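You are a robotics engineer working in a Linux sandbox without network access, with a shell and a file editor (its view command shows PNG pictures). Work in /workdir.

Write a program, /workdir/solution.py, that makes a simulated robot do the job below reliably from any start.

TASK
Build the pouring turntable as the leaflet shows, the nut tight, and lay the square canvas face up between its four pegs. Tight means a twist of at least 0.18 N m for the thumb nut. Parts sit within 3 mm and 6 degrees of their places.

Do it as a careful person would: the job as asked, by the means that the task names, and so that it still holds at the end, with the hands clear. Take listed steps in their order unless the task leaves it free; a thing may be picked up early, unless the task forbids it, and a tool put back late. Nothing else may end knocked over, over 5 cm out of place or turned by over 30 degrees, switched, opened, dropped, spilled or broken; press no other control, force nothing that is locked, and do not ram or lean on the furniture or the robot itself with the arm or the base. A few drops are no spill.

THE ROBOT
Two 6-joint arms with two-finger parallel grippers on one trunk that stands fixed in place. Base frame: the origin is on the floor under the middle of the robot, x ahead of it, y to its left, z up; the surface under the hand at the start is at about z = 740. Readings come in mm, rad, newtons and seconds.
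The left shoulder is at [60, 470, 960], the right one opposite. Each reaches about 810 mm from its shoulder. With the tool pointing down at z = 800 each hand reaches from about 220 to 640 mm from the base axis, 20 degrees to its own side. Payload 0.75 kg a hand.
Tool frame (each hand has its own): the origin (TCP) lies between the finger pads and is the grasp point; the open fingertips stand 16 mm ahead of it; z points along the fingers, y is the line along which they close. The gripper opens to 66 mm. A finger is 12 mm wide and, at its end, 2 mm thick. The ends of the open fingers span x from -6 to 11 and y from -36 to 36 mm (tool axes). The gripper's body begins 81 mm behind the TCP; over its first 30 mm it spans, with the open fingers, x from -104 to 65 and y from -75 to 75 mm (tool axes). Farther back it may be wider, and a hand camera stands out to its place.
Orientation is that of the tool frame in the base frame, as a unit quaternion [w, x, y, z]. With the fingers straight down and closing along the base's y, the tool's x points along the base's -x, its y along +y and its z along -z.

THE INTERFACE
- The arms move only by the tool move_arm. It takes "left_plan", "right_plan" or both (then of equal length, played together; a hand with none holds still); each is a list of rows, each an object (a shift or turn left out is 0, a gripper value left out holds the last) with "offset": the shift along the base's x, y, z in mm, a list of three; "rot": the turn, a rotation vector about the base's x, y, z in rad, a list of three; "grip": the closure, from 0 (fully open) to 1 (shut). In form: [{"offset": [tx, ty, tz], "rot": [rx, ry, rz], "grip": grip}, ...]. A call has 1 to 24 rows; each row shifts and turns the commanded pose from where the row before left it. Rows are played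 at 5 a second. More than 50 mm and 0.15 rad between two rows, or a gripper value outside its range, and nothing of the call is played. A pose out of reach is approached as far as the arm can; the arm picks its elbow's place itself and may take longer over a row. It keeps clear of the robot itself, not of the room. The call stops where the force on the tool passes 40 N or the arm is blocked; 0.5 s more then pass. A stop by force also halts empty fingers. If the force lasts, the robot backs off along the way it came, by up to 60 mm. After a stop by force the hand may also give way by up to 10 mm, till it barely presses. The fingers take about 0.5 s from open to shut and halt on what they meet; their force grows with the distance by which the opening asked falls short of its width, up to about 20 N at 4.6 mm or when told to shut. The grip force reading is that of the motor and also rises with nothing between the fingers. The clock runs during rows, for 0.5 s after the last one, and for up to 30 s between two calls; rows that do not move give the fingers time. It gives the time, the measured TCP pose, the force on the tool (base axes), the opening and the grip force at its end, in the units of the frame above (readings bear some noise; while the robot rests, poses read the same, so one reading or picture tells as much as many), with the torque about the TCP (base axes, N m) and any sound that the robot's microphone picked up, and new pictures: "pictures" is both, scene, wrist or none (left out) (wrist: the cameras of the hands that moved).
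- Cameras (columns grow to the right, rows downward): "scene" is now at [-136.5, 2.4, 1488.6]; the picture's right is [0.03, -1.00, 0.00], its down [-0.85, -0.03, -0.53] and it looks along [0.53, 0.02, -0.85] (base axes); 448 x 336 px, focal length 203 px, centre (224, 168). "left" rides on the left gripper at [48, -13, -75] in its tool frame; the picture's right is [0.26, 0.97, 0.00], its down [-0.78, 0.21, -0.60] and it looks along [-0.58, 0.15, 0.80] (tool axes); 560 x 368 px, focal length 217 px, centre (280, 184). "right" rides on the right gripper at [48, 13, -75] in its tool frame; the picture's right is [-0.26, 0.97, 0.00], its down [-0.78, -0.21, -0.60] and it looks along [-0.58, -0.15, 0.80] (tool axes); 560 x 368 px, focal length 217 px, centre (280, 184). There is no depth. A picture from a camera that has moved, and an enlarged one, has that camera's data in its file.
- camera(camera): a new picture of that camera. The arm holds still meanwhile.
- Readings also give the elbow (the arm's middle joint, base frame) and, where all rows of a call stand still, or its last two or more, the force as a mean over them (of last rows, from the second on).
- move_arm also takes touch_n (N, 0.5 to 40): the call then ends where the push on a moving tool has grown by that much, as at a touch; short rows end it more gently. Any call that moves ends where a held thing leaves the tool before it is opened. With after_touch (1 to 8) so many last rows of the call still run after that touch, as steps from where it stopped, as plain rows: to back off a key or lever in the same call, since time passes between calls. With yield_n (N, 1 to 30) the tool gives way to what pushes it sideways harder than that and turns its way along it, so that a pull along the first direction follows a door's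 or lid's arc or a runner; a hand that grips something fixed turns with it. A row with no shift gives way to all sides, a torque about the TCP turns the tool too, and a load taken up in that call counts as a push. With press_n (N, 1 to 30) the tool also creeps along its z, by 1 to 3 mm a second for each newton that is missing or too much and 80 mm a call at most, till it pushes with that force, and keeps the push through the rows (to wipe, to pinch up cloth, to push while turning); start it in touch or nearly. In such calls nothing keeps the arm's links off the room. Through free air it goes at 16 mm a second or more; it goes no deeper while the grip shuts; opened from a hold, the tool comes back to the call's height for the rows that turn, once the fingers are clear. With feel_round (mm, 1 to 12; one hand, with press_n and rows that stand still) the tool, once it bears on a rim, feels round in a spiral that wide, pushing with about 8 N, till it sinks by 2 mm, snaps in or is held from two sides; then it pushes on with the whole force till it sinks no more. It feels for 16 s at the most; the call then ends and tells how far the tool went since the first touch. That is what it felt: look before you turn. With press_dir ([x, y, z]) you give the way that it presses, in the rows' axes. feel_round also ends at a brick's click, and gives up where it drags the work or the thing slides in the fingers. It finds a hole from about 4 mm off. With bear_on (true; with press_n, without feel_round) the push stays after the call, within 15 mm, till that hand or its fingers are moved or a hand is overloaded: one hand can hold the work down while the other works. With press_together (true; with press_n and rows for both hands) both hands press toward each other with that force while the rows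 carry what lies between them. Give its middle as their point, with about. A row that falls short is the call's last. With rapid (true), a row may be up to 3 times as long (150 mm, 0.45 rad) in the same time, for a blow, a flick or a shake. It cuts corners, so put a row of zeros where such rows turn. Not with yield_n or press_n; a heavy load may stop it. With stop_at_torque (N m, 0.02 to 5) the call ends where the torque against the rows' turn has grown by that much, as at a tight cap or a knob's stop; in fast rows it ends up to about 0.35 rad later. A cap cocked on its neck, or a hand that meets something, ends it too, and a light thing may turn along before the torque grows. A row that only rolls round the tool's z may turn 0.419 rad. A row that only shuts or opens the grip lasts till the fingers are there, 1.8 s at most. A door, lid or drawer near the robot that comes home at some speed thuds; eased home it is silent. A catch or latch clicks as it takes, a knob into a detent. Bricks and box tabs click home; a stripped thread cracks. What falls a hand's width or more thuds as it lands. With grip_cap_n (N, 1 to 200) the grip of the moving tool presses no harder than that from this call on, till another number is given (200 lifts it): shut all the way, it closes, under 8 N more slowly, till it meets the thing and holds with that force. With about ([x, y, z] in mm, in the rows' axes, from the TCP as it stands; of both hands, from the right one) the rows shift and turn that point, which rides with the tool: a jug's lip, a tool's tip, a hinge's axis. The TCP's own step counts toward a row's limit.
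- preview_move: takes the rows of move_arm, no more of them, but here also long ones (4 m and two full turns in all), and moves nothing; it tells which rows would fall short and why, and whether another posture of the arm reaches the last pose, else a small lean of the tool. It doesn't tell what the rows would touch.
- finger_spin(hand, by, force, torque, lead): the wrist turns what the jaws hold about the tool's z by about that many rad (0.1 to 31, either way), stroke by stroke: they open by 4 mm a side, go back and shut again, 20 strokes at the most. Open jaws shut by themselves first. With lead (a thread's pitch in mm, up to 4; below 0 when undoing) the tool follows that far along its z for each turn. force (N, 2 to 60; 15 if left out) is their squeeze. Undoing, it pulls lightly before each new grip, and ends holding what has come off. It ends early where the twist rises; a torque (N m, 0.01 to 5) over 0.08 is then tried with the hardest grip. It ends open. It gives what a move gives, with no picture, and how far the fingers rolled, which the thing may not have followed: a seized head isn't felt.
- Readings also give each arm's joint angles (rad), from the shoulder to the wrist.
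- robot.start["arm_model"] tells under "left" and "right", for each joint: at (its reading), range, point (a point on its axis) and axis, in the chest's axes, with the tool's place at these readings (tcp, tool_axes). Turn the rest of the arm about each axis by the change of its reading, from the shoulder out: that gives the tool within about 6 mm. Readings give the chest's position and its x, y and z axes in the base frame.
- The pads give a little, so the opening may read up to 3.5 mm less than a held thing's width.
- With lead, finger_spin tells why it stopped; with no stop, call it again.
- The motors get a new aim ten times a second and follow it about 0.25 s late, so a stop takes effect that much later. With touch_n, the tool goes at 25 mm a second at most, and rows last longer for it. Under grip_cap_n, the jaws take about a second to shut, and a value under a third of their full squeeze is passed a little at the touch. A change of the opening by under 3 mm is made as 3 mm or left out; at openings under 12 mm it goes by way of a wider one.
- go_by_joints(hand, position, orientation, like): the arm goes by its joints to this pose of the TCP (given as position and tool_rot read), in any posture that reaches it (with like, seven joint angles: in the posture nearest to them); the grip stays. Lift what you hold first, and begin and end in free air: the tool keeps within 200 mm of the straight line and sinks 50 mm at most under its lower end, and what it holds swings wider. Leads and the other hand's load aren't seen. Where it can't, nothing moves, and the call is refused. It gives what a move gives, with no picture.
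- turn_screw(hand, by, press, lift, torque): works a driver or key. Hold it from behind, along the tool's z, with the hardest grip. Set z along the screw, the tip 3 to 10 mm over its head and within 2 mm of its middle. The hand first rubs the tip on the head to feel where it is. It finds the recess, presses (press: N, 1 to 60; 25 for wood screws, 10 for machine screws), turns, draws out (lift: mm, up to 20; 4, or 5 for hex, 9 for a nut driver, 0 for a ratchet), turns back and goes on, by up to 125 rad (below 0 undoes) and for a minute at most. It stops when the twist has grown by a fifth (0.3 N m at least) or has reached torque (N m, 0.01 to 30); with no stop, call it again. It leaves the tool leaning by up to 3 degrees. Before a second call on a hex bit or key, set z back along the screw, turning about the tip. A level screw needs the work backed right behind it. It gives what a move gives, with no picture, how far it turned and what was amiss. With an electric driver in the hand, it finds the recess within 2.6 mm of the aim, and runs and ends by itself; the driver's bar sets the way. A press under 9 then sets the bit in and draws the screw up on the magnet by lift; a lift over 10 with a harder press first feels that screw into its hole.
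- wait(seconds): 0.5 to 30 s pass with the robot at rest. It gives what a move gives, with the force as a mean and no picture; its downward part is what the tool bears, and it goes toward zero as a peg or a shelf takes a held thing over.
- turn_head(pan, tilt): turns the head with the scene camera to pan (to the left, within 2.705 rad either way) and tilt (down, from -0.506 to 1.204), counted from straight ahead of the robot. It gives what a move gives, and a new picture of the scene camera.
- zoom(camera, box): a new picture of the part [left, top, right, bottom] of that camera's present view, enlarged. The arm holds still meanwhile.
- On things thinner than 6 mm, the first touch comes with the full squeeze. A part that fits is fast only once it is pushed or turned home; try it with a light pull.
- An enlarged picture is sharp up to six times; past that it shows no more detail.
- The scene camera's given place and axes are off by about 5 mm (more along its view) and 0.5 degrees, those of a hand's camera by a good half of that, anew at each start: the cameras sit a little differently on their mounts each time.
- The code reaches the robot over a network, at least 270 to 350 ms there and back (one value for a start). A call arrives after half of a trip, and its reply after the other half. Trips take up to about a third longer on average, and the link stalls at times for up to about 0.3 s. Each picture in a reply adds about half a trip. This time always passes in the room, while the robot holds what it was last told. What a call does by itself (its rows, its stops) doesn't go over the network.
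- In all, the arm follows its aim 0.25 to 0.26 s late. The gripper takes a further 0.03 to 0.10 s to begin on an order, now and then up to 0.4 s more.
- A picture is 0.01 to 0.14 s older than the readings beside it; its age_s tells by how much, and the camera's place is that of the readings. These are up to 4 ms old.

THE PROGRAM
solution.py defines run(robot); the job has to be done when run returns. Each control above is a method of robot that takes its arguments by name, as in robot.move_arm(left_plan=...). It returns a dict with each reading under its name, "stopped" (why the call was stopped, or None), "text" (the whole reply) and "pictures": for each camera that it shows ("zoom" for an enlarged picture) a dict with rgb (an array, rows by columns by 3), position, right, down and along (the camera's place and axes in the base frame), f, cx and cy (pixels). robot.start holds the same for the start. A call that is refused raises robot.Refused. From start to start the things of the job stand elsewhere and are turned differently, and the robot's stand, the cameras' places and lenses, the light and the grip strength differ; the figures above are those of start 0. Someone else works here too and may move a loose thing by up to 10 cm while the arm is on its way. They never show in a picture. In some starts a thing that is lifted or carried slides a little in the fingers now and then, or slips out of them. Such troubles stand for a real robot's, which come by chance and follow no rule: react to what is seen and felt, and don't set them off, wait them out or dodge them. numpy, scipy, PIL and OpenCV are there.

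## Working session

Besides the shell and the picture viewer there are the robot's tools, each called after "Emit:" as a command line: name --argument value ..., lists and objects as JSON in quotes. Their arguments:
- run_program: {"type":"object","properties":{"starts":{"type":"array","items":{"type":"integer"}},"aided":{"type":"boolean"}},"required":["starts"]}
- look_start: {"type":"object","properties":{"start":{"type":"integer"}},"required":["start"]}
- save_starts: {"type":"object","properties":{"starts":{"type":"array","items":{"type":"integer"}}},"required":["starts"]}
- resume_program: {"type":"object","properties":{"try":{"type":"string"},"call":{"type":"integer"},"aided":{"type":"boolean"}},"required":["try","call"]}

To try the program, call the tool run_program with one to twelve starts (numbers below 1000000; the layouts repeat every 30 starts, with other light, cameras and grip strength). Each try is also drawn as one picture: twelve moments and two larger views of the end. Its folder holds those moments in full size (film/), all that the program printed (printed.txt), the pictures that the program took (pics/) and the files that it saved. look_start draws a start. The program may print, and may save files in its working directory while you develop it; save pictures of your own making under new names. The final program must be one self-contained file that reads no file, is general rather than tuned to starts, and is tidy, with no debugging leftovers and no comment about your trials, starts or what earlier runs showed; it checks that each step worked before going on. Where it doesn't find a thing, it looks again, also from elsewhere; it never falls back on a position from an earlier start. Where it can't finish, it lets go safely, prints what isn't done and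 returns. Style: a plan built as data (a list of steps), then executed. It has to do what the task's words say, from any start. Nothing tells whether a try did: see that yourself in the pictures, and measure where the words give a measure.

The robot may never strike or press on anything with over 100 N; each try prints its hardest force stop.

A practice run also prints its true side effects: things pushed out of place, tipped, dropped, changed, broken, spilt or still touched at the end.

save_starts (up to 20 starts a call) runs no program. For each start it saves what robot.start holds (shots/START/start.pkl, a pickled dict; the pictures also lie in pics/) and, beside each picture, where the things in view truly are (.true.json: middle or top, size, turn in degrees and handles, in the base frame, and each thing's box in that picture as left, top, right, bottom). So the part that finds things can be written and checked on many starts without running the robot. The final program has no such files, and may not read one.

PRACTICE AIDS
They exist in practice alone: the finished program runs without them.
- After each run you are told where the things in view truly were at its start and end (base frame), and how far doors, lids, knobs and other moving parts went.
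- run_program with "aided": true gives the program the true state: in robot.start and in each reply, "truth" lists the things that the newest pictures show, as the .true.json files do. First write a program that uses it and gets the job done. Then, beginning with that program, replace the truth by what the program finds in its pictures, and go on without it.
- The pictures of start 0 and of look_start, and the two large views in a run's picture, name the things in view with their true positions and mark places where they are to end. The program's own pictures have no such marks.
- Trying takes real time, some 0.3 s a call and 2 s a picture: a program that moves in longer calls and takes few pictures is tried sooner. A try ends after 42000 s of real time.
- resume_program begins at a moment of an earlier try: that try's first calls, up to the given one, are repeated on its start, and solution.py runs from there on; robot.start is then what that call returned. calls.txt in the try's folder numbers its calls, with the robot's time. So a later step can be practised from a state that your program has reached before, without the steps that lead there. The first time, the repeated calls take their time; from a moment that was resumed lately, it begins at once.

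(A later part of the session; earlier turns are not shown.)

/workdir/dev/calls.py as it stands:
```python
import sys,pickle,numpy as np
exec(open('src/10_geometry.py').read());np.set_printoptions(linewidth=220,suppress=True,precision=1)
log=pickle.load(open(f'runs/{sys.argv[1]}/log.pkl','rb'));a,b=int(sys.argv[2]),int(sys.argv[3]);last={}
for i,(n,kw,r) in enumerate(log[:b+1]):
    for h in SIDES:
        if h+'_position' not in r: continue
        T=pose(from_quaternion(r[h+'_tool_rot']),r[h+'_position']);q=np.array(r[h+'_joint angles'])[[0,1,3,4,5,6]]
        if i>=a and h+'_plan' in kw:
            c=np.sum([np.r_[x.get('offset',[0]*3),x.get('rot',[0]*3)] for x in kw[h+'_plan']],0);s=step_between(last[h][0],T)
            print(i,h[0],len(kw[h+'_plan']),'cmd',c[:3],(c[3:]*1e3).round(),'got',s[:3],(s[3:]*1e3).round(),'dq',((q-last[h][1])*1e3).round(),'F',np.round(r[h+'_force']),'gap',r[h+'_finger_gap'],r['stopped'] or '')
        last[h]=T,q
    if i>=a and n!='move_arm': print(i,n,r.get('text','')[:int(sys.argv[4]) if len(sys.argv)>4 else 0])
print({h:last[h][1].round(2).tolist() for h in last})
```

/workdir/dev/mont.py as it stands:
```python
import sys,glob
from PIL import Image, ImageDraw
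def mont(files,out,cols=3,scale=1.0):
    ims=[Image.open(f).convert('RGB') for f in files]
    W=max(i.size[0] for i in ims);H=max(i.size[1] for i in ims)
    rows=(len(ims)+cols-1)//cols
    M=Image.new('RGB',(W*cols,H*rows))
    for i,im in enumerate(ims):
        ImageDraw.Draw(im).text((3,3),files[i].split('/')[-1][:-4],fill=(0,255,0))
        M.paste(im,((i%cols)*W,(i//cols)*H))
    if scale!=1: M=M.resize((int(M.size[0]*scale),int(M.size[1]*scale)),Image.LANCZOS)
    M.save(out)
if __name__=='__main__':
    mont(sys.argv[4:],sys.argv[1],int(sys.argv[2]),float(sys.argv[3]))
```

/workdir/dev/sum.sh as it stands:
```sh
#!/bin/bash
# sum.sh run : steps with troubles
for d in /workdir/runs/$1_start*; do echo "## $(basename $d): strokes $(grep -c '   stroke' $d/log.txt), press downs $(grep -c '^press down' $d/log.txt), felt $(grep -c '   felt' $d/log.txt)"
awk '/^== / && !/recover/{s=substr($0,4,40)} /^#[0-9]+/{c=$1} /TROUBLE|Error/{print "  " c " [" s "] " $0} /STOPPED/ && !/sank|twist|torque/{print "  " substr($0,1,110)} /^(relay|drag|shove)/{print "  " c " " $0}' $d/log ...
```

Emit:
run_program --starts '[16,39,30,31,32,33,44,45,46,47]' --aided true

```text
start 16: the program ran to its end; ended at 1126 s after 711 calls; force stops 0; side effects: none; picture: runs/055_start16/film.png
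truly, at the start (base frame, mm): spindle foot middle [438.0, 41.0, 771.0], turned 113.0 degrees; thrust bearing middle [310.0, 199.0, 745.0], turned -71.0 degrees; turntable hub middle [263.0, 110.0, 765.0], turned 96.0 degrees; blue cross arm middle [301.0, -158.0, 747.0], turned -89.0 degrees; pink cross arm middle [234.0, -163.0, 747.0], turned -89.0 degrees; canvas peg middle [358.0, -104.0, 763.0], turned -87.0 degrees; canvas peg middle [361.0, -159.0, 763.0], turned -87.0 degrees; canvas peg middle [364.0, -214.0, 763.0], turned -87.0 degrees; canvas peg middle [237.0, -364.0, 759.0], turned 98.0 degrees; square blank canvas middle [439.0, 270.0, 788.0], turned -102.0 degrees; thumb nut middle [509.0, -191.0, 753.0], turned -84.0 degrees; peg block middle [362.0, -186.0, 748.0], turned -87.0 degrees; washer board middle [507.0, -166.0, 748.0], turned -84.0 degrees; canvas stand block middle [439.0, 270.0, 760.0], turned -102.0 degrees
truly, at the end (base frame, mm): spindle foot middle [279.0, 35.0, 771.0], turned 105.0 degrees; thrust bearing middle [279.0, 35.0, 775.0], turned 85.0 degrees; turntable hub middle [279.0, 35.0, 806.0], turned 51.0 degrees; blue cross arm middle [280.0, 35.0, 816.0], turned 111.0 degrees; pink cross arm middle [279.0, 35.0, 816.0], turned 22.0 degrees; canvas peg middle [203.0, 5.0, 830.0], turned -125.0 degrees; canvas peg middle [250.0, 112.0, 830.0], turned 158.0 degrees; canvas peg middle [309.0, -41.0, 830.0], turned -21.0 degrees; canvas peg middle [355.0, 65.0, 830.0], turned -75.0 degrees; square blank canvas middle [280.0, 35.0, 844.0], turned -158.0 degrees; canvas stand block middle [441.0, 272.0, 760.0], turned -104.0 degrees; peg block middle [360.0, -189.0, 748.0], turned -86.0 degrees; washer board middle [507.0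, -166.0, 748.0], turned -84.0 degrees
The nut is tight at 0.58 N m.
Trying to put a peg into the first hole of the pink arm: the peg is not where it should be.
The turntable is built and the canvas lies on it.
cpu 61

start 39: the program ran to its end; ended at 1042 s after 660 calls; force stops 0; side effects: none; picture: runs/055_start39/film.png
truly, at the start (base frame, mm): spindle foot middle [462.0, 21.0, 771.0], turned 62.0 degrees; thrust bearing middle [404.0, 161.0, 745.0], turned -53.0 degrees; turntable hub middle [309.0, 249.0, 765.0], turned 4.0 degrees; blue cross arm middle [313.0, -167.0, 747.0], turned -89.0 degrees; pink cross arm middle [259.0, -175.0, 747.0], turned -92.0 degrees; steel washer middle [542.0, -134.0, 757.0], turned -89.0 degrees; canvas peg middle [415.0, -133.0, 763.0], turned -95.0 degrees; canvas peg middle [410.0, -187.0, 763.0], turned -95.0 degrees; canvas peg middle [404.0, -242.0, 763.0], turned -95.0 degrees; canvas peg middle [458.0, -371.0, 759.0], turned -109.0 degrees; square blank canvas middle [463.0, 273.0, 788.0], turned -113.0 degrees; thumb nut middle [543.0, -203.0, 753.0], turned -44.0 degrees; peg block middle [407.0, -215.0, 748.0], turned -95.0 degrees; washer board middle [542.0, -164.0, 748.0], turned -89.0 degrees
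truly, at the end (base frame, mm): spindle foot middle [300.0, 27.0, 771.0], turned 64.0 degrees; thrust bearing middle [299.0, 27.0, 775.0], turned -157.0 degrees; turntable hub middle [299.0, 27.0, 806.0], turned 156.0 degrees; blue cross arm middle [300.0, 28.0, 816.0], turned -147.0 degrees; pink cross arm middle [300.0, 28.0, 816.0], turned 123.0 degrees; canvas peg middle [255.0, 97.0, 831.0], turned -35.0 degrees; canvas peg middle [344.0, -41.0, 830.0], turned -78.0 degrees; canvas peg middle [368.0, 72.0, 830.0], turned -2.0 degrees; canvas peg middle [231.0, -16.0, 830.0], turned -91.0 degrees; square blank canvas middle [300.0, 28.0, 844.0], turned -146.0 degrees; canvas stand block middle [463.0, 273.0, 760.0], turned -113.0 degrees; peg block middle [405.0, -219.0, 748.0], turned -95.0 degrees; washer board middle [541.0, -162.0, 748.0], turned -88.0 degrees
The nut is tight at 0.27 N m.
The turntable is built and the canvas lies on it.
cpu 58

start 30: the program ran to its end; ended at 1197 s after 775 calls; force stops 0; side effects: none; picture: runs/055_start30/film.png
truly, at the start (base frame, mm): spindle foot middle [435.0, 88.0, 771.0], turned 36.0 degrees; thrust bearing middle [267.0, 98.0, 745.0], turned -167.0 degrees; turntable hub middle [245.0, 301.0, 765.0], turned -17.0 degrees; blue cross arm middle [273.0, -108.0, 747.0], turned 87.0 degrees; steel washer middle [459.0, -136.0, 757.0], turned -75.0 degrees; canvas peg middle [363.0, -133.0, 763.0], turned -101.0 degrees; canvas peg middle [353.0, -187.0, 763.0], turned -101.0 degrees; canvas peg middle [343.0, -241.0, 763.0], turned -101.0 degrees; canvas peg middle [333.0, -295.0, 763.0], turned -101.0 degrees; square blank canvas middle [424.0, 327.0, 788.0], turned -82.0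 degrees; thumb nut middle [474.0, -189.0, 753.0], turned -75.0 degrees; peg block middle [348.0, -214.0, 748.0], turned -101.0 degrees; washer board middle [467.0, -165.0, 748.0], turned -75.0 degrees; canvas stand block middle [424.0, 327.0, 760.0], turned -82.0 degrees; leaflet middle [706.0, 123.0, 873.0], turned -102.0 degrees
truly, at the end (base frame, mm): spindle foot middle [382.0, -15.0, 771.0], turned 38.0 degrees; turntable hub middle [381.0, -15.0, 806.0], turned 68.0 degrees; blue cross arm middle [381.0, -16.0, 816.0], turned -158.0 degrees; pink cross arm middle [381.0, -16.0, 816.0], turned -68.0 degrees; steel washer middle [381.0, -15.0, 824.0], turned 160.0 degrees; canvas peg middle [457.0, 15.0, 830.0], turned -33.0 degrees; canvas peg middle [305.0, -47.0, 830.0], turned -79.0 degrees; canvas peg middle [412.0, -92.0, 830.0], turned -95.0 degrees; canvas peg middle [350.0, 60.0, 830.0], turned 147.0 degrees; square blank canvas middle [380.0, -15.0, 844.0], turned -67.0 degrees; thumb nut middle [381.0, -15.0, 830.0], turned -11.0 degrees; canvas stand block middle [424.0, 327.0, 760.0], turned -83.0 degrees; peg block middle [347.0, -216.0, 748.0], turned -100.0 degrees; washer board middle [470.0, -171.0, 748.0], turned -75.0 degrees
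The nut is tight at 0.33 N m.
The turntable is built and the canvas lies on it.
cpu 56

start 31: the program ran to its end; ended at 1093 s after 684 calls; force stops 0; side effects: none; picture: runs/055_start31/film.png
truly, at the start (base frame, mm): spindle foot middle [344.0, -26.0, 771.0], turned -52.0 degrees; thrust bearing middle [523.0, -56.0, 745.0], turned -89.0 degrees; turntable hub middle [344.0, 352.0, 765.0], turned -14.0 degrees; blue cross arm middle [320.0, -379.0, 747.0], turned -89.0 degrees; pink cross arm middle [247.0, -329.0, 747.0], turned -87.0 degrees; canvas peg middle [385.0, -186.0, 763.0], turned -86.0 degrees; canvas peg middle [388.0, -240.0, 763.0], turned -86.0 degrees; canvas peg middle [392.0, -295.0, 763.0], turned -86.0 degrees; canvas peg middle [396.0, -350.0, 763.0], turned -86.0 degrees; square blank canvas middle [337.0, 189.0, 788.0], turned -84.0 degrees; thumb nut middle [563.0, -297.0, 753.0], turned -82.0 degrees; peg block middle [390.0, -268.0, 748.0], turned -86.0 degrees; leaflet middle [664.0, 65.0, 873.0], turned -91.0 degrees; washer board middle [559.0, -273.0, 748.0], turned -82.0 degrees
truly, at the end (base frame, mm): spindle foot middle [344.0, -26.0, 771.0], turned -52.0 degrees; thrust bearing middle [345.0, -25.0, 775.0], turned -151.0 degrees; turntable hub middle [345.0, -25.0, 806.0], turned 40.0 degrees; blue cross arm middle [345.0, -25.0, 816.0], turned 109.0 degrees; pink cross arm middle [345.0, -25.0, 816.0], turned 19.0 degrees; steel washer middle [345.0, -25.0, 824.0], turned -64.0 degrees; canvas peg middle [371.0, -102.0, 830.0], turned -66.0 degrees; canvas peg middle [318.0, 52.0, 830.0], turned 172.0 degrees; canvas peg middle [268.0, -51.0, 830.0], turned -51.0 degrees; canvas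 peg middle [423.0, 1.0, 830.0], turned 158.0 degrees; square blank canvas middle [345.0, -24.0, 844.0], turned -71.0 degrees; thumb nut middle [345.0, -25.0, 830.0], turned 85.0 degrees; peg block middle [387.0, -270.0, 748.0], turned -86.0 degrees; canvas stand block middle [337.0, 189.0, 760.0], turned -84.0 degrees; washer board middle [564.0, -279.0, 748.0], turned -82.0 degrees
The nut is tight at 0.30 N m.
Trying to lay the canvas between the pegs: the blue arm is not where it should be.
The turntable is built and the canvas lies on it.
cpu 49

start 32: the program ran to its end; ended at 1129 s after 708 calls; force stops 0; side effects: none; picture: runs/055_start32/film.png
truly, at the start (base frame, mm): spindle foot middle [515.0, 95.0, 771.0], turned -102.0 degrees; thrust bearing middle [390.0, 299.0, 745.0], turned 8.0 degrees; turntable hub middle [310.0, 244.0, 765.0], turned -131.0 degrees; blue cross arm middle [369.0, -142.0, 747.0], turned -90.0 degrees; pink cross arm middle [296.0, -191.0, 747.0], turned -92.0 degrees; canvas peg middle [456.0, -74.0, 763.0], turned -96.0 degrees; canvas peg middle [450.0, -129.0, 763.0], turned -96.0 degrees; canvas peg middle [444.0, -183.0, 763.0], turned -96.0 degrees; canvas peg middle [456.0, -376.0, 759.0], turned -152.0 degrees; square blank canvas middle [520.0, 285.0, 788.0], turned -96.0 degrees; peg block middle [447.0, -156.0, 748.0], turned -96.0 degrees; canvas stand block middle [520.0, 285.0, 760.0], turned -96.0 degrees; washer board middle [604.0, -98.0, 748.0], turned -101.0 degrees
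truly, at the end (base frame, mm): spindle foot middle [279.0, 39.0, 771.0], turned -106.0 degrees; thrust bearing middle [279.0, 39.0, 775.0], turned 141.0 degrees; turntable hub middle [279.0, 39.0, 806.0], turned -155.0 degrees; blue cross arm middle [280.0, 39.0, 816.0], turned 15.0 degrees; pink cross arm middle [280.0, 39.0, 816.0], turned 106.0 degrees; steel washer middle [279.0, 39.0, 824.0], turned -173.0 degrees; canvas peg middle [303.0, -40.0, 830.0], turned -33.0 degrees; canvas peg middle [359.0, 60.0, 830.0], turned -53.0 degrees; canvas peg middle [201.0, 17.0, 830.0], turned -125.0 degrees; canvas peg middle [257.0, 117.0, 830.0], turned -166.0 degrees; square blank canvas middle [280.0, 39.0, 844.0], turned -164.0 degrees; thumb nut middle [279.0, 39.0, 830.0], turned -170.0 degrees; canvas stand block middle [520.0, 285.0, 760.0], turned -96.0 degrees; peg block middle [446.0, -160.0, 748.0], turned -96.0 degrees
The nut is tight at 0.30 N m.
Trying to put a peg into the first hole of the pink arm: the peg is not where it should be.
The turntable is built and the canvas lies on it.
cpu 68

start 33: the program ran to its end; ended at 1226 s after 750 calls; force stops 0; side effects: none; picture: runs/055_start33/film.png
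truly, at the start (base frame, mm): spindle foot middle [507.0, 0.0, 771.0], turned -178.0 degrees; thrust bearing middle [593.0, 180.0, 745.0], turned -141.0 degrees; turntable hub middle [275.0, 92.0, 765.0], turned -22.0 degrees; blue cross arm middle [312.0, -251.0, 747.0], turned 91.0 degrees; pink cross arm middle [253.0, -190.0, 747.0], turned -88.0 degrees; canvas peg middle [388.0, -108.0, 763.0], turned -90.0 degrees; canvas peg middle [388.0, -163.0, 763.0], turned -90.0 degrees; canvas peg middle [388.0, -218.0, 763.0], turned -90.0 degrees; canvas peg middle [508.0, -278.0, 759.0], turned 54.0 degrees; square blank canvas middle [419.0, 258.0, 788.0], turned -79.0 degrees; peg block middle [388.0, -190.0, 748.0], turned -90.0 degrees; canvas stand block middle [419.0, 258.0, 760.0], turned -79.0 degrees; washer board middle [545.0, -167.0, 748.0], turned -122.0 degrees
truly, at the end (base frame, mm): spindle foot middle [315.0, 31.0, 771.0], turned 180.0 degrees; thrust bearing middle [315.0, 31.0, 775.0], turned 119.0 degrees; turntable hub middle [315.0, 31.0, 806.0], turned -167.0 degrees; blue cross arm middle [315.0, 32.0, 816.0], turned -160.0 degrees; pink cross arm middle [315.0, 32.0, 816.0], turned 110.0 degrees; canvas peg middle [392.0, 59.0, 830.0], turned -144.0 degrees; canvas peg middle [343.0, -45.0, 830.0], turned -84.0 degrees; canvas peg middle [238.0, 4.0, 830.0], turned -99.0 degrees; canvas peg middle [287.0, 108.0, 830.0], turned 42.0 degrees; square blank canvas middle [349.0, 233.0, 772.0], turned 11.0 degrees; thumb nut middle [315.0, 31.0, 830.0], turned -3.0 degrees; canvas stand block middle [419.0, 258.0, 760.0], turned -79.0 degrees; peg block middle [385.0, -194.0, 748.0], turned -89.0 degrees; washer board middle [547.0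, -175.0, 748.0], turned -120.0 degrees
The nut is tight at 0.27 N m.
Trying to put a peg into the first hole of the pink arm: the peg is not where it should be.
Trying to lay the canvas between the pegs: the blue arm is not where it should be.
Trying to lay the canvas between the pegs: no free way for the left hand.
Trying to lay the canvas between the pegs: the canvas is not where it should be.
Trying to lay the canvas between the pegs: the canvas cannot be brought to its place.
Trying to lay the canvas between the pegs: the canvas cannot be brought to its place.
Trying to lay the canvas between the pegs: the canvas cannot be brought to its place.
Not done: lay the canvas between the pegs
cpu 73

start 44: the program ran to its end; ended at 1446 s after 781 calls; force stops 0; side effects: spin peg4 on the floor; picture: runs/055_start44/film.png
truly, at the start (base frame, mm): spindle foot middle [441.0, 54.0, 771.0], turned 162.0 degrees; thrust bearing middle [279.0, 253.0, 745.0], turned 10.0 degrees; turntable hub middle [219.0, 163.0, 765.0], turned 147.0 degrees; blue cross arm middle [280.0, -178.0, 747.0], turned -90.0 degrees; canvas peg middle [334.0, -122.0, 763.0], turned -87.0 degrees; canvas peg middle [337.0, -177.0, 763.0], turned -87.0 degrees; canvas peg middle [340.0, -232.0, 763.0], turned -87.0 degrees; canvas peg middle [308.0, -385.0, 759.0], turned -66.0 degrees; square blank canvas middle [433.0, 268.0, 788.0], turned -109.0 degrees; thumb nut middle [441.0, -233.0, 753.0], turned 63.0 degrees; peg block middle [339.0, -205.0, 748.0], turned -87.0 degrees; washer board middle [465.0, -209.0, 748.0], turned -96.0 degrees; canvas stand block middle [433.0, 268.0, 760.0], turned -109.0 degrees
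truly, at the end (base frame, mm): spindle foot middle [304.0, 28.0, 771.0], turned 162.0 degrees; turntable hub middle [304.0, 28.0, 806.0], turned 128.0 degrees; blue cross arm middle [305.0, 28.0, 816.0], turned 20.0 degrees; pink cross arm middle [305.0, 28.0, 816.0], turned 111.0 degrees; canvas peg middle [228.0, 0.0, 830.0], turned -128.0 degrees; canvas peg middle [275.0, 105.0, 830.0], turned 157.0 degrees; canvas peg middle [381.0, 56.0, 830.0], turned 82.0 degrees; square blank canvas middle [433.0, 268.0, 788.0], turned -109.0 degrees; thumb nut middle [304.0, 28.0, 830.0], turned 159.0 degrees; canvas stand block middle [433.0, 268.0, 760.0], turned -109.0 degrees; peg block middle [337.0, -207.0, 748.0], turned -87.0 degrees; washer board middle [466.0, -210.0, 748.0], turned -95.0 degrees
The nut is tight at 0.26 N m.
Trying to put a peg into the first hole of the pink arm: the peg is not where it should be.
Trying to put a peg into the first hole of the pink arm: the peg is not where it should be.
Trying to put a peg into the second hole of the pink arm: no peg is to be found.
Trying to put a peg into the second hole of the pink arm: no peg is to be found.
Trying to put a peg into the second hole of the pink arm: no peg is to be found.
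Trying to put a peg into the second hole of the pink arm: no peg is to be found.
Trying to put a peg into the second hole of the pink arm: no peg is to be found.
Trying to put a peg into the second hole of the pink arm: no peg is to be found.
Not done: put a peg into the second hole of the pink arm; lay the canvas between the pegs
cpu 155

start 45: the program ran to its end; ended at 1041 s after 663 calls; force stops 0; side effects: none; picture: runs/055_start45/film.png
truly, at the start (base frame, mm): spindle foot middle [392.0, 30.0, 771.0], turned -101.0 degrees; thrust bearing middle [432.0, 395.0, 745.0], turned -156.0 degrees; turntable hub middle [526.0, 136.0, 765.0], turned -149.0 degrees; blue cross arm middle [370.0, -182.0, 747.0], turned -95.0 degrees; pink cross arm middle [296.0, -232.0, 747.0], turned -98.0 degrees; steel washer middle [567.0, -57.0, 757.0], turned -60.0 degrees; canvas peg middle [431.0, -91.0, 763.0], turned -87.0 degrees; canvas peg middle [434.0, -146.0, 763.0], turned -87.0 degrees; canvas peg middle [437.0, -201.0, 763.0], turned -87.0 degrees; canvas peg middle [497.0, -254.0, 759.0], turned -46.0 degrees; square blank canvas middle [472.0, 299.0, 788.0], turned -72.0 degrees; peg block middle [436.0, -173.0, 748.0], turned -87.0 degrees; washer board middle [582.0, -83.0, 748.0], turned -60.0 degrees; canvas stand block middle [472.0, 299.0, 760.0], turned -72.0 degrees
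truly, at the end (base frame, mm): spindle foot middle [312.0, 29.0, 771.0], turned -101.0 degrees; turntable hub middle [312.0, 29.0, 806.0], turned 117.0 degrees; blue cross arm middle [311.0, 30.0, 816.0], turned 27.0 degrees; pink cross arm middle [312.0, 30.0, 816.0], turned 117.0 degrees; canvas peg middle [275.0, 103.0, 830.0], turned -105.0 degrees; canvas peg middle [239.0, -8.0, 830.0], turned -59.0 degrees; canvas peg middle [349.0, -43.0, 830.0], turned -60.0 degrees; canvas peg middle [384.0, 67.0, 830.0], turned 26.0 degrees; square blank canvas middle [311.0, 30.0, 844.0], turned -63.0 degrees; canvas stand block middle [472.0, 299.0, 760.0], turned -72.0 degrees; peg block middle [433.0, -176.0, 748.0], turned -86.0 degrees
The nut is tight at 0.50 N m.
The turntable is built and the canvas lies on it.
cpu 63

start 46: the program ran to its end; ended at 1066 s after 690 calls; force stops 0; side effects: none; picture: runs/055_start46/film.png
truly, at the start (base frame, mm): spindle foot middle [438.0, 41.0, 771.0], turned 113.0 degrees; thrust bearing middle [310.0, 199.0, 745.0], turned -71.0 degrees; turntable hub middle [263.0, 110.0, 765.0], turned 96.0 degrees; blue cross arm middle [301.0, -158.0, 747.0], turned -89.0 degrees; pink cross arm middle [234.0, -163.0, 747.0], turned -89.0 degrees; canvas peg middle [358.0, -104.0, 763.0], turned -87.0 degrees; canvas peg middle [361.0, -159.0, 763.0], turned -87.0 degrees; canvas peg middle [364.0, -214.0, 763.0], turned -87.0 degrees; canvas peg middle [237.0, -364.0, 759.0], turned 98.0 degrees; square blank canvas middle [439.0, 270.0, 788.0], turned -102.0 degrees; peg block middle [362.0, -186.0, 748.0], turned -87.0 degrees; canvas stand block middle [439.0, 270.0, 760.0], turned -102.0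 degrees; washer board middle [507.0, -166.0, 748.0], turned -84.0 degrees; leaflet middle [678.0, 57.0, 873.0], turned -96.0 degrees
truly, at the end (base frame, mm): spindle foot middle [294.0, 41.0, 771.0], turned 107.0 degrees; thrust bearing middle [294.0, 41.0, 775.0], turned 77.0 degrees; turntable hub middle [294.0, 41.0, 806.0], turned -43.0 degrees; blue cross arm middle [294.0, 42.0, 816.0], turned 18.0 degrees; pink cross arm middle [294.0, 42.0, 816.0], turned 109.0 degrees; canvas peg middle [321.0, -36.0, 830.0], turned -8.0 degrees; canvas peg middle [217.0, 16.0, 830.0], turned -100.0 degrees; canvas peg middle [267.0, 119.0, 830.0], turned 20.0 degrees; canvas peg middle [372.0, 67.0, 830.0], turned -33.0 degrees; square blank canvas middle [294.0, 42.0, 844.0], turned -162.0 degrees; canvas stand block middle [443.0, 276.0, 760.0], turned -105.0 degrees; peg block middle [361.0, -188.0, 748.0], turned -87.0 degrees; washer board middle [507.0, -166.0, 748.0], turned -84.0 degrees
The nut is tight at 0.31 N m.
The turntable is built and the canvas lies on it.
cpu 60

start 47: the program ran to its end; ended at 1039 s after 660 calls; force stops 0; side effects: none; picture: runs/055_start47/film.png
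truly, at the start (base frame, mm): spindle foot middle [327.0, -8.0, 771.0], turned -99.0 degrees; thrust bearing middle [338.0, 291.0, 745.0], turned 157.0 degrees; turntable hub middle [483.0, -50.0, 765.0], turned -133.0 degrees; blue cross arm middle [282.0, -248.0, 747.0], turned -92.0 degrees; pink cross arm middle [222.0, -259.0, 747.0], turned -95.0 degrees; canvas peg middle [350.0, -175.0, 763.0], turned -92.0 degrees; canvas peg middle [348.0, -230.0, 763.0], turned -92.0 degrees; canvas peg middle [346.0, -285.0, 763.0], turned -92.0 degrees; canvas peg middle [433.0, -396.0, 759.0], turned 1.0 degrees; square blank canvas middle [467.0, 231.0, 788.0], turned -83.0 degrees; thumb nut middle [455.0, -194.0, 753.0], turned -110.0 degrees; peg block middle [347.0, -258.0, 748.0], turned -92.0 degrees; washer board middle [464.0, -170.0, 748.0], turned -110.0 degrees; canvas stand block middle [467.0, 231.0, 760.0], turned -83.0 degrees; leaflet middle [733.0, -47.0, 873.0], turned -84.0 degrees
truly, at the end (base frame, mm): spindle foot middle [327.0, -8.0, 771.0], turned -99.0 degrees; turntable hub middle [327.0, -8.0, 806.0], turned 10.0 degrees; blue cross arm middle [327.0, -7.0, 816.0], turned 110.0 degrees; pink cross arm middle [327.0, -7.0, 816.0], turned 19.0 degrees; steel washer middle [327.0, -7.0, 824.0], turned -73.0 degrees; canvas peg middle [355.0, -84.0, 830.0], turned -87.0 degrees; canvas peg middle [249.0, -34.0, 830.0], turned -73.0 degrees; canvas peg middle [404.0, 19.0, 830.0], turned 78.0 degrees; canvas peg middle [300.0, 70.0, 831.0], turned 156.0 degrees; square blank canvas middle [328.0, -8.0, 844.0], turned -70.0 degrees; thumb nut middle [327.0, -8.0, 830.0], turned -23.0 degrees; peg block middle [345.0, -259.0, 748.0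], turned -92.0 degrees; canvas stand block middle [467.0, 231.0, 760.0], turned -83.0 degrees; washer board middle [464.0, -171.0, 748.0], turned -110.0 degrees
The nut is tight at 0.37 N m.
The turntable is built and the canvas lies on it.
cpu 60
```

```bash
cd /workdir && dev/sum.sh 055 8; for s in 16 32 33 44; do echo "#### $s"; grep -n -B7 -m1 "TROUBLE the peg is not" runs/055_start$s/log.txt | cut -c1-260; done
```

```text
## 055_start16: strokes 7, press downs 0, felt 2
  #110 shove left [-148.22   -3.1     0.  ]
  #166 drag right [37.81  0.    0.  ]
  #576 [put a peg into the first hole of the pin] !! TROUBLE the peg is not where it should be
## 055_start30: strokes 7, press downs 0, felt 2
  #112 shove left [ -46.49 -105.27    0.  ]
  #131 shove left [-35.92 -34.13   0.  ]
  #149 shove left [-33.24 -37.54   0.  ]
  #215 drag right [60.73 25.    0.  ]
## 055_start31: strokes 8, press downs 0, felt 1
  #143 drag right [30.3  0.   0. ]
  #642 [lay the canvas between the pegs canvas] !! TROUBLE the blue arm is not where it should be
## 055_start32: strokes 7, press downs 0, felt 3
  #103 shove left [-221.86  -51.95    0.  ]
  #260 relay right [ 290. -120.]
  #572 [put a peg into the first hole of the pin] !! TROUBLE the peg is not where it should be
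## 055_start33: strokes 7, press downs 0, felt 2
  #112 shove right [-193.3    29.98    0.  ]
  #170 drag right [22.54  0.    0.  ]
  #573 [put a peg into the first hole of the pin] !! TROUBLE the peg is not where it should be
  #675 [lay the canvas between the pegs canvas] !! TROUBLE the blue arm is not where it should be
  #689 [lay the canvas between the pegs canvas] !! TROUBLE no free way for the left hand
  #726 [lay the canvas between the pegs canvas] !! TROUBLE the canvas is not where it should be
  #736 [lay the canvas between the pegs canvas] !! TROUBLE the canvas cannot be brought to its place
  #742 [lay the canvas between the pegs canvas] !! TROUBLE the canvas cannot be brought to its place
## 055_start39: strokes 7, press downs 0, felt 2
  #102 shove left [-151.91   11.07    0.  ]
  #168 drag right [14.5  0.   0. ]
## 055_start44: strokes 7, press downs 0, felt 1
  #103 shove left [-132.53  -23.12    0.  ]
  #172 drag right [75.71  0.    0.  ]
  #551 [put a peg into the first hole of the pin] !! TROUBLE the peg is not where it should be
  #568 [put a peg into the first hole of the pin] !! TROUBLE the peg is not where it should be
  #623 [put a peg into the second hole of the pi] !! TROUBLE no peg is to be found
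  #635 [put a peg into the second hole of the pi] !! TROUBLE no peg is to be found
  #645 [put a peg into the second hole of the pi] !! TROUBLE no peg is to be found
  #689 [put a peg into the second hole of the pi] !! TROUBLE no peg is to be found
## 055_start45: strokes 7, press downs 0, felt 1
  #99 shove left [-79.25   0.31   0.  ]
  #221 relay right [ 350. -120.]
## 055_start46: strokes 7, press downs 0, felt 2
  #98 shove left [-147.45   -1.1     0.  ]
  #168 drag right [39.23  0.    0.  ]
## 055_start47: strokes 7, press downs 0, felt 2
  #132 drag right [40.15  0.    0.  ]
#### 16
206-#573 pic91 right: blue arm 0.68/4.1, foot 0.38/1.8(0.9,1.4,-0.5), *peg 0.66/0.9(1.5,1.9,0.1)
207-   gauge peg [0.66 0.66 0.66 0.56 0.  ] [-0.07 -0.12  0.68] (1.6,1.9,0.0)
208-== put a peg into the first hole of the pink arm peg
209-move peg right 1.61 lean 0.45
210-#575 pic92 right: *peg! 0.20/1.4(9.2,-107.8,0.2)
211-#576 pic93 right: *peg! 0.11/1.8(9.2,-107.8,0.2)
212-  discover peg None  
213:!! TROUBLE the peg is not where it should be
#### 32
215-#569 pic95 right: foot! 0.32/1.4(-1.3,4.2,-0.2), *peg 0.65/0.5(-1.9,4.2,0.0)
216-   gauge peg [0.65 0.65 0.64 0.35 0.  ] [-0.12  0.05  0.07] (-1.9,4.2,0.1)
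217-== put a peg into the first hole of the pink arm peg
218-move peg right 1.71 lean 0.45
219-#571 pic96 right: *peg! 0.16/1.0(-5.7,-46.6,0.1)
220-#572 pic97 right: *peg! 0.06/0.6(-5.7,-46.5,0.1)
221-  discover peg None  
222:!! TROUBLE the peg is not where it should be
#### 33
207-   gauge peg [0.59 0.59 0.59 0.37 0.  ] [-0.07  0.14  0.03] (-4.0,0.5,1.3)
208-== put a peg into the first hole of the pink arm peg
209-move peg right 1.72 lean 0.45
210-#572 pic92 right: washer board 0.53/3.2, *peg! 0.11/0.5(-1.7,-51.9,-0.1)
211-#573 pic93 right: *peg! 0.03/1.6(-1.8,-52.0,-0.1)
212-  merit 0.73 tilt 0
213-  discover peg [ 505. -274.  740.] (-3.1,4.3,-0.0) (0, 0):0.73 (0, 1):0.40 (0, 2):0.43 (0, 3):0.42
214:!! TROUBLE the peg is not where it should be
#### 44
203-#548 pic88 right: foot 0.38/0.8(1.9,-0.6,-0.1), *peg 0.58/1.4(1.4,-1.2,0.5)
204-   gauge peg [0.58 0.58 0.58 0.36 0.  ] [0.   0.04 0.06] (1.5,-1.2,0.4)
205-== put a peg into the first hole of the pink arm peg
206-move peg right 1.62 lean 0.45
207-#550 pic89 right: foot 0.48/0.9(2.1,-0.4,-0.2), *peg! 0.18/1.7(0.2,55.3,-0.1)
208-#551 pic90 right: *peg! 0.13/1.9(0.2,55.2,-0.1)
209-  discover peg None  
210:!! TROUBLE the peg is not where it should be
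```

```bash
cd /workdir && for s in 16 32 33 44; do echo "#### $s"; grep -n "discover peg\|merit" runs/055_start$s/log.txt | head -24 | grep -B1 "discover peg" | cut -c1-150; done; sed -n 210,260p runs/055_start44/log.txt | cut -c1-220
```

```text
#### 16
15:  merit 0.86 tilt 0
16:  discover peg block [ 366. -187.  740.] (3.8,-0.7,0.0)
--
23:  merit 0.76 tilt 0
24:  discover peg [ 361. -104.  744.] (3.2,-0.1,-0.0) (4, 0):0.76
25:  merit 0.73 tilt 0
26:  discover peg [ 367. -214.  744.] (2.5,-0.1,-0.0) (4, 0):0.73
27:  merit 0.71 tilt 0
28:  discover peg [ 364. -159.  744.] (3.0,-0.2,-0.0) (4, 0):0.71
29:  merit 0.59 tilt 0
30:  discover peg [ 367. -214.  744.] (3.1,-0.3,-0.0) (4, 0):0.59
--
56:  merit 0.7 tilt 0
212:  discover peg None  
218:  merit 0.71 tilt 0
219:  discover peg [ 240. -363.  740.] (3.2,0.9,-0.0) (0, 2):0.47 (0, 0):0.71 (0, 1):0.45 (0, 3):0.43
#### 32
15:  merit 0.81 tilt 0
16:  discover peg block [ 446. -153.  740.] (-1.3,3.2,0.0)
--
23:  merit 0.76 tilt 0
24:  discover peg [ 448. -126.  744.] (-1.5,3.0,-0.0) (4, 0):0.76
25:  merit 0.75 tilt 0
26:  discover peg [454. -71. 744.] (-1.5,2.7,-0.0) (4, 0):0.75
27:  merit 0.72 tilt 0
28:  discover peg [ 443. -181.  744.] (-1.3,2.3,-0.0) (4, 0):0.72
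29:  merit 0.66 tilt 0
30:  discover peg [ 449. -126.  744.] (-0.9,3.2,-0.0) (4, 0):0.66
--
132:  merit 0.81 tilt 0
221:  discover peg None  
#### 33
15:  merit 0.83 tilt 0
16:  discover peg block [ 379. -192.  740.] (-9.1,-2.4,0.0)
--
23:  merit 0.74 tilt 0
24:  discover peg [ 379. -164.  744.] (-8.8,-1.4,-0.0) (4, 0):0.74
25:  merit 0.73 tilt 0
26:  discover peg [ 380. -109.  744.] (-8.2,-1.3,-0.0) (4, 0):0.73
27:  merit 0.72 tilt 0
28:  discover peg [ 379. -220.  744.] (-8.8,-1.5,-0.0) (4, 0):0.72
29:  merit 0.59 tilt 0
30:  discover peg [ 380. -220.  744.] (-8.2,-1.6,-0.0) (4, 0):0.59
--
212:  merit 0.73 tilt 0
213:  discover peg [ 505. -274.  740.] (-3.1,4.3,-0.0) (0, 0):0.73 (0, 1):0.40 (0, 2):0.43 (0, 3):0.42
#### 44
14:  merit 0.86 tilt 0
15:  discover peg block [ 335. -206.  740.] (-4.4,-0.8,0.0)
--
22:  merit 0.73 tilt 0
23:  discover peg [ 334. -178.  744.] (-3.0,-1.3,-0.0) (4, 0):0.73
24:  merit 0.71 tilt 0
25:  discover peg [ 337. -233.  744.] (-2.8,-1.3,-0.0) (4, 0):0.71
26:  merit 0.7 tilt 0
27:  discover peg [ 331. -123.  744.] (-2.8,-1.2,-0.0) (4, 0):0.70
28:  merit 0.59 tilt 0
29:  discover peg [ 332. -123.  744.] (-2.5,-1.0,-0.0) (4, 0):0.59
--
60:  merit 0.62 tilt 0
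209:  discover peg None  
215:  merit 0.74 tilt 0
216:  discover peg [ 310. -386.  740.] (2.2,-0.9,-0.0) (0, 0):0.74 (0, 1):0.47 (0, 2):0.51 (0, 3):0.51
!! TROUBLE the peg is not where it should be
== recover
#560 pic94 scene: foot 0.68/0.5(2.0,-0.4,-0.2)
#560 pic94 scene: foot 0.64/1.1(1.8,-0.3,-0.2)
#560 pic94 scene: 
  merit 0.74 tilt 0
  discover peg [ 310. -386.  740.] (2.2,-0.9,-0.0) (0, 0):0.74 (0, 1):0.47 (0, 2):0.51 (0, 3):0.51
== put a peg into the first hole of the pink arm peg
#563 pic95 right: 
  merit 0.69 tilt 0
  discover peg [ 310. -385.  740.] (1.7,0.5,-0.1) (0, 0):0.69 (0, 1):0.43 (0, 2):0.25 (0, 3):0.45
move peg right 1.03 lean 0.45
#567 pic97 right: *peg! 0.03/0.9(-66.3,-14.5,4.9)
#568 pic98 right: *peg! 0.01/0.2(-63.3,-14.5,4.9)
  discover peg None  
!! TROUBLE the peg is not where it should be
== recover
#576 pic102 scene: foot 0.68/0.5(1.8,-0.2,-0.2)
#576 pic102 scene: foot 0.64/1.0(1.7,-0.2,-0.2), hub! 0.28/1.5
#576 pic102 scene: 
  merit 0.55 tilt 128
  discover peg [ 329. -381.  765.] (1.8,-0.7,0.0) (0, 0):0.18 (0, 1):0.29 (0, 2):0.34 (0, 3):0.55
== put a peg into the first hole of the pink arm peg
move peg right 1.67 lean 0.45
#578 pic103 right: *peg 0.68/1.4(2.1,0.0,-0.1)
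#581 pic104 right: *peg 0.67/1.7(2.1,-0.1,-0.2)
   left [-0.09  0.19  0.1 ]
#590 pic105 right: *foot 0.67/0.8(1.8,-0.5,-0.2), *pink arm! 0.00/0.0(0.9,-1.0,-0.2), *peg 0.69/1.1(0.5,-0.8,-0.1)
#595 pic106 right: *foot 0.65/2.3(1.7,-0.7,-0.3), *pink arm! 0.00/0.0(1.0,-1.0,-0.2), *peg 0.68/0.5(0.5,-1.1,-0.5)
   lower 3 | 13.7 e0.9 F2 | 11.3 e0.8 F4 | 9.7 e0.4 F3 | 8.3 e0.5 F4 | 7.1 e1.4 F4 | 4.8 e1.8 F6 | 2.3 e1.9 F7
#609 pic107 right: *foot 0.72/0.5(1.7,-0.8,-0.2), *pink arm 0.66/1.7(1.0,-0.4,-0.8), *peg 0.69/0.6(1.2,-0.6,-0.4)
   entered [ 0.27 -0.23  6.33] tilt 0.08 rotor 0.073
   push [ 0.29  0.61 -2.08] [-0.6  2.  27.4]
#618 pic108 right: *foot 0.69/0.6(1.8,-0.8,-0.3), *pink arm 0.62/0.7(0.8,-0.4,0.2)
#619 pic109 right: *peg 0.65/0.8(1.6,-0.9,-0.4)
   gauge peg [0.59 0.65 0.6  0.63 0.  ] [-0.41 -0.    0.21] (1.6,-0.8,-0.3)
== put a peg into the second hole of the pink arm peg
#623 pic110 right: 
  discover peg None  
!! TROUBLE no peg is to be found
== recover
#632 pic115 scene: foot 0.67/0.5(1.8,-0.8,-0.3)
#632 pic115 scene: foot 0.63/1.1(1.7,-0.8,-0.3)
#632 pic115 scene: 
  merit 0.69 tilt 0
  discover peg [270. 103. 823.] (-5.4,-2.4,12.2) (83, 0):0.69
== put a peg into the second hole of the pink arm peg
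#635 pic116 left: foot 0.71/0.6(1.7,-0.7,-0.3)
  discover peg None  
!! TROUBLE no peg is to be found
== recover
```

```bash
cd /workdir && cat dev/truth.py | head -20; python3 dev/truth.py 055_start44 peg 540 640 | cut -c1-260; python3 dev/calls.py 055_start44 561 570 | cut -c1-260; sed -n '561,570p;576,582p;619,624p' runs/055_start44/calls.txt | tr '\n' ';'
```

```text
import sys,pickle
log=pickle.load(open(f'runs/{sys.argv[1]}/log.pkl','rb'));last=None
for i,(n,k,r) in enumerate(log):
    t=r.get('truth')
    if t and r.get('pictures') and int(sys.argv[3])<=i<=int(sys.argv[4]):
        t=t.get('things',t) if isinstance(t,dict) else t
        x=[([round(c) for c in a['centre']],a['yaw'],a.get('tilt')) for a in t if sys.argv[2] in a['name']]
        if x and x!=last: print(i,x);last=x
547 [([227, 2, 830], -129.0, 1), ([336, -179, 763], -87.0, 0), ([382, 55, 830], 81.0, 0), ([308, -385, 759], -66.0, 0), ([337, -207, 748], -87.0, 0)]
567 [([227, 2, 830], -129.0, 1), ([336, -179, 763], -87.0, 0), ([382, 55, 830], 81.0, 0), ([376, -370, 754], -86.0, 127), ([337, -207, 748], -87.0, 0)]
568 [([227, 2, 830], -129.0, 1), ([336, -179, 763], -87.0, 0), ([382, 55, 830], 81.0, 0), ([373, -370, 754], -86.0, 127), ([337, -207, 748], -87.0, 0)]
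573 [([227, 2, 830], -129.0, 1), ([336, -179, 763], -87.0, 0), ([382, 55, 830], 81.0, 0), ([320, -381, 754], -86.0, 127), ([337, -207, 748], -87.0, 0)]
574 [([227, 2, 830], -129.0, 1), ([336, -179, 763], -87.0, 0), ([382, 55, 830], 81.0, 0), ([318, -381, 754], -86.0, 127), ([337, -207, 748], -87.0, 0)]
575 [([227, 2, 830], -129.0, 1), ([336, -179, 763], -87.0, 0), ([382, 55, 830], 81.0, 0), ([315, -382, 754], -86.0, 127), ([337, -207, 748], -87.0, 0)]
576 [([227, 2, 830], -129.0, 1), ([336, -179, 763], -87.0, 0), ([382, 55, 830], 81.0, 0), ([312, -383, 754], -86.0, 127), ([337, -207, 748], -87.0, 0)]
578 [([227, 2, 830], -129.0, 1), ([336, -179, 763], -87.0, 0), ([382, 55, 830], 81.0, 0), ([244, -396, 754], -86.0, 127), ([337, -207, 748], -87.0, 0)]
581 [([227, 2, 830], -129.0, 1), ([336, -179, 763], -87.0, 0), ([382, 55, 830], 81.0, 0), ([229, -399, 754], -86.0, 127), ([337, -207, 748], -87.0, 0)]
590 [([227, 2, 830], -129.0, 1), ([278, 106, 879], 157.0, 1), ([382, 55, 830], 81.0, 0), ([-813, -587, 15], -100.0, 47), ([337, -207, 748], -87.0, 0)]
595 [([227, 2, 830], -129.0, 1), ([278, 107, 850], 157.0, 1), ([382, 55, 830], 81.0, 0), ([-789, -585, 15], 88.0, 47), ([337, -207, 748], -87.0, 0)]
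609 [([225, 6, 831], -130.0, 4), ([278, 108, 831], 158.0, 0), ([381, 55, 831], 79.0, 4), ([-660, -524, 15], 88.0, 47), ([337, -207, 748], -87.0, 0)]
618 [([228, 0, 830], -128.0, 1), ([275, 105, 830], 157.0, 1), ([381, 56, 830], 82.0, 0), ([-518, -457, 15], 88.0, 47), ([337, -207, 748], -87.0, 0)]
619 [([228, 0, 830], -128.0, 1), ([275, 105, 830], 157.0, 1), ([381, 56, 830], 82.0, 0), ([-512, -454, 15], 88.0, 47), ([337, -207, 748], -87.0, 0)]
623 [([228, 0, 830], -128.0, 1), ([275, 105, 830], 157.0, 1), ([381, 56, 830], 82.0, 0), ([-407, -404, 15], 88.0, 47), ([337, -207, 748], -87.0, 0)]
624 [([228, 0, 830], -128.0, 1), ([275, 105, 830], 157.0, 1), ([381, 56, 830], 82.0, 0), ([-402, -402, 15], 88.0, 47), ([337, -207, 748], -87.0, 0)]
629 [([228, 0, 830], -128.0, 1), ([275, 105, 830], 157.0, 1), ([381, 56, 830], 82.0, 0), ([337, -207, 748], -87.0, 0)]
561 r 2 cmd [0 0 0] [0. 0. 0.] got [ 0.2 -0.6  0.1] [-2. -4. -0.] dq [-2. -2.  2.  0. -3. -2.] F [6. 1. 1.] gap 66.0 
562 r 13 cmd [  -7.9   70.  -158.8] [-12.  26. 531.] got [ -10.9   65.5 -156.6] [ -5.  15. 530.] dq [ 242.  311.  269.   -5. -567. -284.] F [0. 1. 2.] gap 66.0 
563 camera 
564 zoom 
565 r 2 cmd [0 0 0] [0. 0. 0.] got [ 0.  -1.  -1.6] [-2. -0.  0.] dq [-1.  3.  3. -2. -7.  0.] F [1. 1. 3.] gap 42.9 
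566 r 9 cmd [-10.9   3.6 -22.3] [-222.  392.    2.] got [ -9.2   4.4 -21.4] [-216.  392.   -6.] dq [  64.  304. -275.  -56.  420.  103.] F [ 2. -1.  3.] gap 42.9 
567 camera 
568 zoom 
569 l 1 cmd [-0.4  0.1  0.6] [ 0. -2. -1.] got [ 0.1 -0.1  0. ] [0. 0. 0.] dq [0. 1. 0. 0. 0. 0.] F [-2.  1.  1.] gap 46.3 
570 r 1 cmd [1.9 0.  1.6] [ 3. -6. -1.] got [-0.4 -0.2  0.2] [-2. -0.  0.] dq [2. 2. 0. 0. 2. 0.] F [1. 0. 0.] gap 42.9 
{'left': [0.06, -0.24, 2.08, 0.02, 1.32, 0.04], 'right': [0.38, 0.37, 2.07, -0.06, 1.16, -0.04]}
561 906.5 s move_arm;562 909.9 s move_arm;563 910.2 s camera;564 910.8 s zoom;565 917.1 s move_arm;566 919.8 s move_arm;567 920.1 s camera;568 920.6 s zoom;569 922.8 s move_arm;570 924.0 s move_arm;576 932.6 s zoom;577 945.5 s move_arm;578 945.9 s camera;579 947.2 s move_arm;580 948.5 s move_arm;581 948.8 s camera;582 950.0 s move_arm;619 1003.2 s zoom;620 1005.4 s move_arm;621 1011.0 s move_arm;622 1014.5 s move_arm;623 1014.9 s camera;624 1015.4 s zoom;
```

```bash
cd /workdir && python3 dev/mont.py /tmp/m.png 2 1 runs/055_start44/ov095.jpg runs/055_start44/ov097.jpg runs/055_start44/ov103.jpg runs/055_start44/ov110.jpg
```

```text
(no output)
```

View /tmp/m.png

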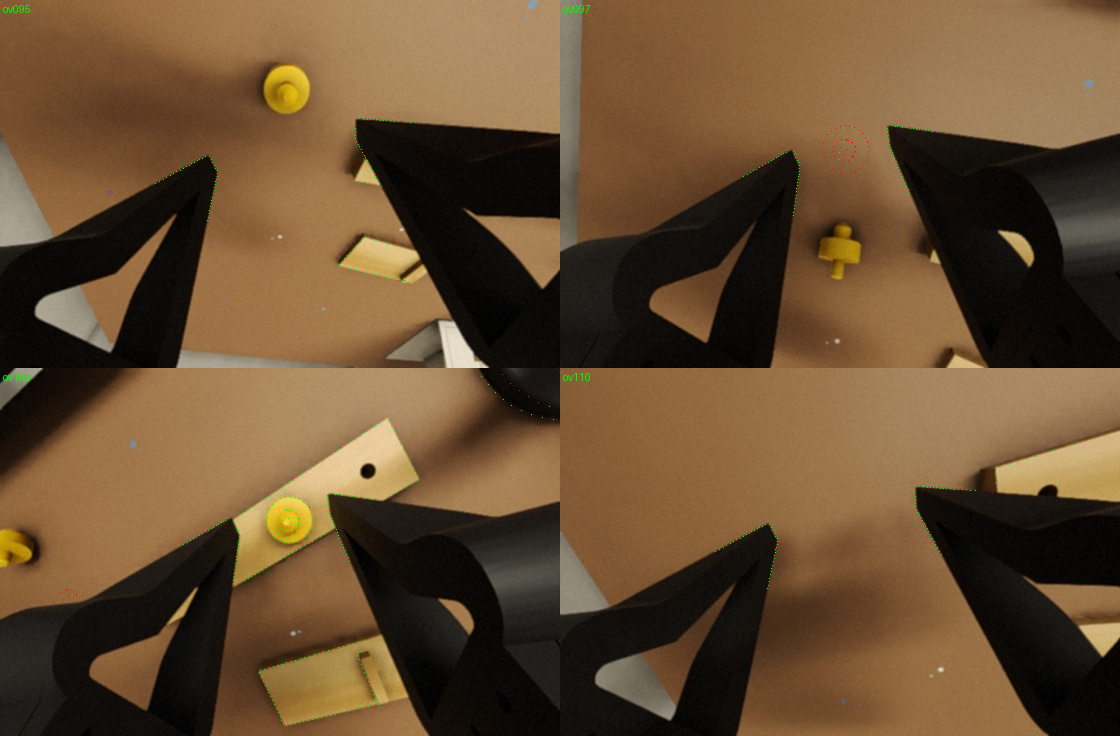

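```bash
cd /workdir && grep -B9 -m1 "TROUBLE the blue arm is not" runs/055_start31/log.txt | cut -c1-250; echo; sed -n '/== lay the canvas/,$p' runs/055_start33/log.txt | head -48 | cut -c1-250
```

```text
#625 pic100 right: foot! 0.29/0.9(-3.7,0.8,0.3), *peg 0.62/0.8(-4.6,0.3,1.0)
   gauge peg [0.62 0.62 0.63 0.   0.  ] [ 0.14  0.23 -0.25] (-4.6,0.3,1.0)
== lay the canvas between the pegs canvas
#629 pic101 right: *foot 0.63/0.7(-3.6,0.8,0.3), *blue arm 0.71/1.9(-3.8,-0.0,0.9), *peg 0.78/0.7(-4.0,-0.7,0.8), *peg 0.80/0.5(-3.9,0.2,1.0), *peg 0.75/0.8(-3.3,-0.1,0.8), *peg 0.77/1.1(-4.3,0.2,1.0)
canvas left 3.9 [68.  58.  18.5] [-0.67 -0.57 -0.48]
#632 pic102 left: foot 0.61/1.1(-3.2,0.6,0.2), *canvas 0.88/2.1(-3.2,0.2,0.7)
#635 pic103 left: *canvas 0.87/2.0(-3.4,0.1,0.7)
#641 pic104 right: peg block 0.82/3.1, *foot! 0.00/0.0(-3.2,0.7,0.2), *blue arm! 0.00/0.0(-3.3,-0.1,0.7), *canvas 0.93/1.4(-3.5,-1.8,0.4)
#642 pic105 right: *foot! 0.00/0.0(-3.1,0.6,0.2), *blue arm! 0.00/0.0(-3.2,-0.1,0.7), *canvas 0.93/0.9(-3.4,-1.8,0.4)
!! TROUBLE the blue arm is not where it should be

== lay the canvas between the pegs canvas
#662 pic114 right: *foot 0.65/0.7(-4.3,1.7,0.6), *blue arm 0.80/1.0(-4.0,1.0,0.6), *peg 0.69/1.0(-3.4,0.9,-0.2), *peg 0.73/1.0(-3.9,2.1,0.5), *peg 0.74/0.7(-3.7,0.3,0.9), *peg 0.74/1.4(-4.3,1.6,1.1)
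canvas left 1.66 [38.  68.  20.5] [-0.23 -0.89 -0.39]
#665 pic115 left: *canvas 0.91/1.6(-4.8,1.2,0.5)
#668 pic116 left: *canvas 0.90/1.6(-4.5,1.0,0.5)
#674 pic117 right: *foot! 0.00/0.0(-4.1,1.6,0.6), *blue arm! 0.00/0.0(-3.8,0.9,0.6), *canvas 0.91/1.5(-2.1,0.6,-1.4)
#675 pic118 right: *foot! 0.00/0.0(-4.1,1.6,0.6), *blue arm! 0.00/0.0(-3.8,0.9,0.6), *canvas 0.92/0.8(-2.2,0.6,-1.4)
!! TROUBLE the blue arm is not where it should be
== recover
#686 pic122 scene: foot 0.71/0.7(-4.1,1.7,0.6)
#686 pic122 scene: foot 0.67/1.2(-4.1,1.7,0.6)
#686 pic122 scene: 
== lay the canvas between the pegs canvas
#689 pic123 right: *foot 0.68/0.6(-4.1,1.8,0.6), *blue arm 0.77/1.0(-3.8,1.2,0.6), *peg 0.72/0.8(-3.5,1.1,0.5), *peg 0.69/0.6(-3.8,2.3,0.6), *peg 0.76/0.5(-3.6,0.6,0.8), *peg 0.70/0.6(-4.2,1.9,0.4)
!! TROUBLE no free way for the left hand
== recover
   lower 2 | 47.4 e0.7 F1 | 44.8 e0.4 F2 | 42.3 e0.4 F3 | 41.9 e0.6 F6 | 41.5 e1.9 F9
#710 pic127 scene: foot 0.71/0.7(-4.0,1.9,0.6)
#710 pic127 scene: foot 0.66/1.2(-4.0,1.9,0.6)
#710 pic127 scene: 
  discover canvas None 
  lead canvas [416. 233. 800.]
#713 pic128 left: 
  discover canvas None 
  lead canvas [312. 396. 740.]
#716 pic130 left: 
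  discover canvas None 
#719 pic132 left: 
  merit 0.47 tilt 0
  discover canvas [342. 236. 780.] (-6.9,3.2,16.4)
== lay the canvas between the pegs canvas
#722 pic133 right: canvas! 0.15/0.4, *foot 0.51/1.2(-4.1,1.7,0.6), *blue arm 0.73/1.0(-3.7,0.9,0.6), *peg 0.76/1.2(-3.7,0.8,0.4), *peg 0.77/1.0(-3.7,1.9,0.4), *peg 0.78/0.3(-3.6,0.5,1.0), *peg 0.72/1.1(-3.9,1.7,0.5)
canvas left 1.55 [38. 68. 22.] [-0.24 -0.92 -0.3 ]
#725 pic134 left: *canvas! 0.28/1.3(-6.9,3.0,16.4)
#726 pic135 left: *canvas! 0.20/1.4(-6.9,3.0,16.4)
  discover canvas None 
!! TROUBLE the canvas is not where it should be
== recover
#736 pic139 scene: foot 0.70/0.7(-3.9,1.8,0.6)
#736 pic139 scene: foot 0.66/1.2(-3.8,1.9,0.6)
#736 pic139 scene: 
  merit 0.47 tilt 0
  discover canvas [376. 244. 740.] (27.0,10.7,-23.4)
== lay the canvas between the pegs canvas
!! TROUBLE the canvas cannot be brought to its place
== recover
#742 pic143 scene: foot 0.71/0.7(-3.8,1.3,0.5), canvas 0.49/3.3
#742 pic143 scene: foot 0.66/1.3(-3.8,1.2,0.5), hub! 0.29/1.6
```

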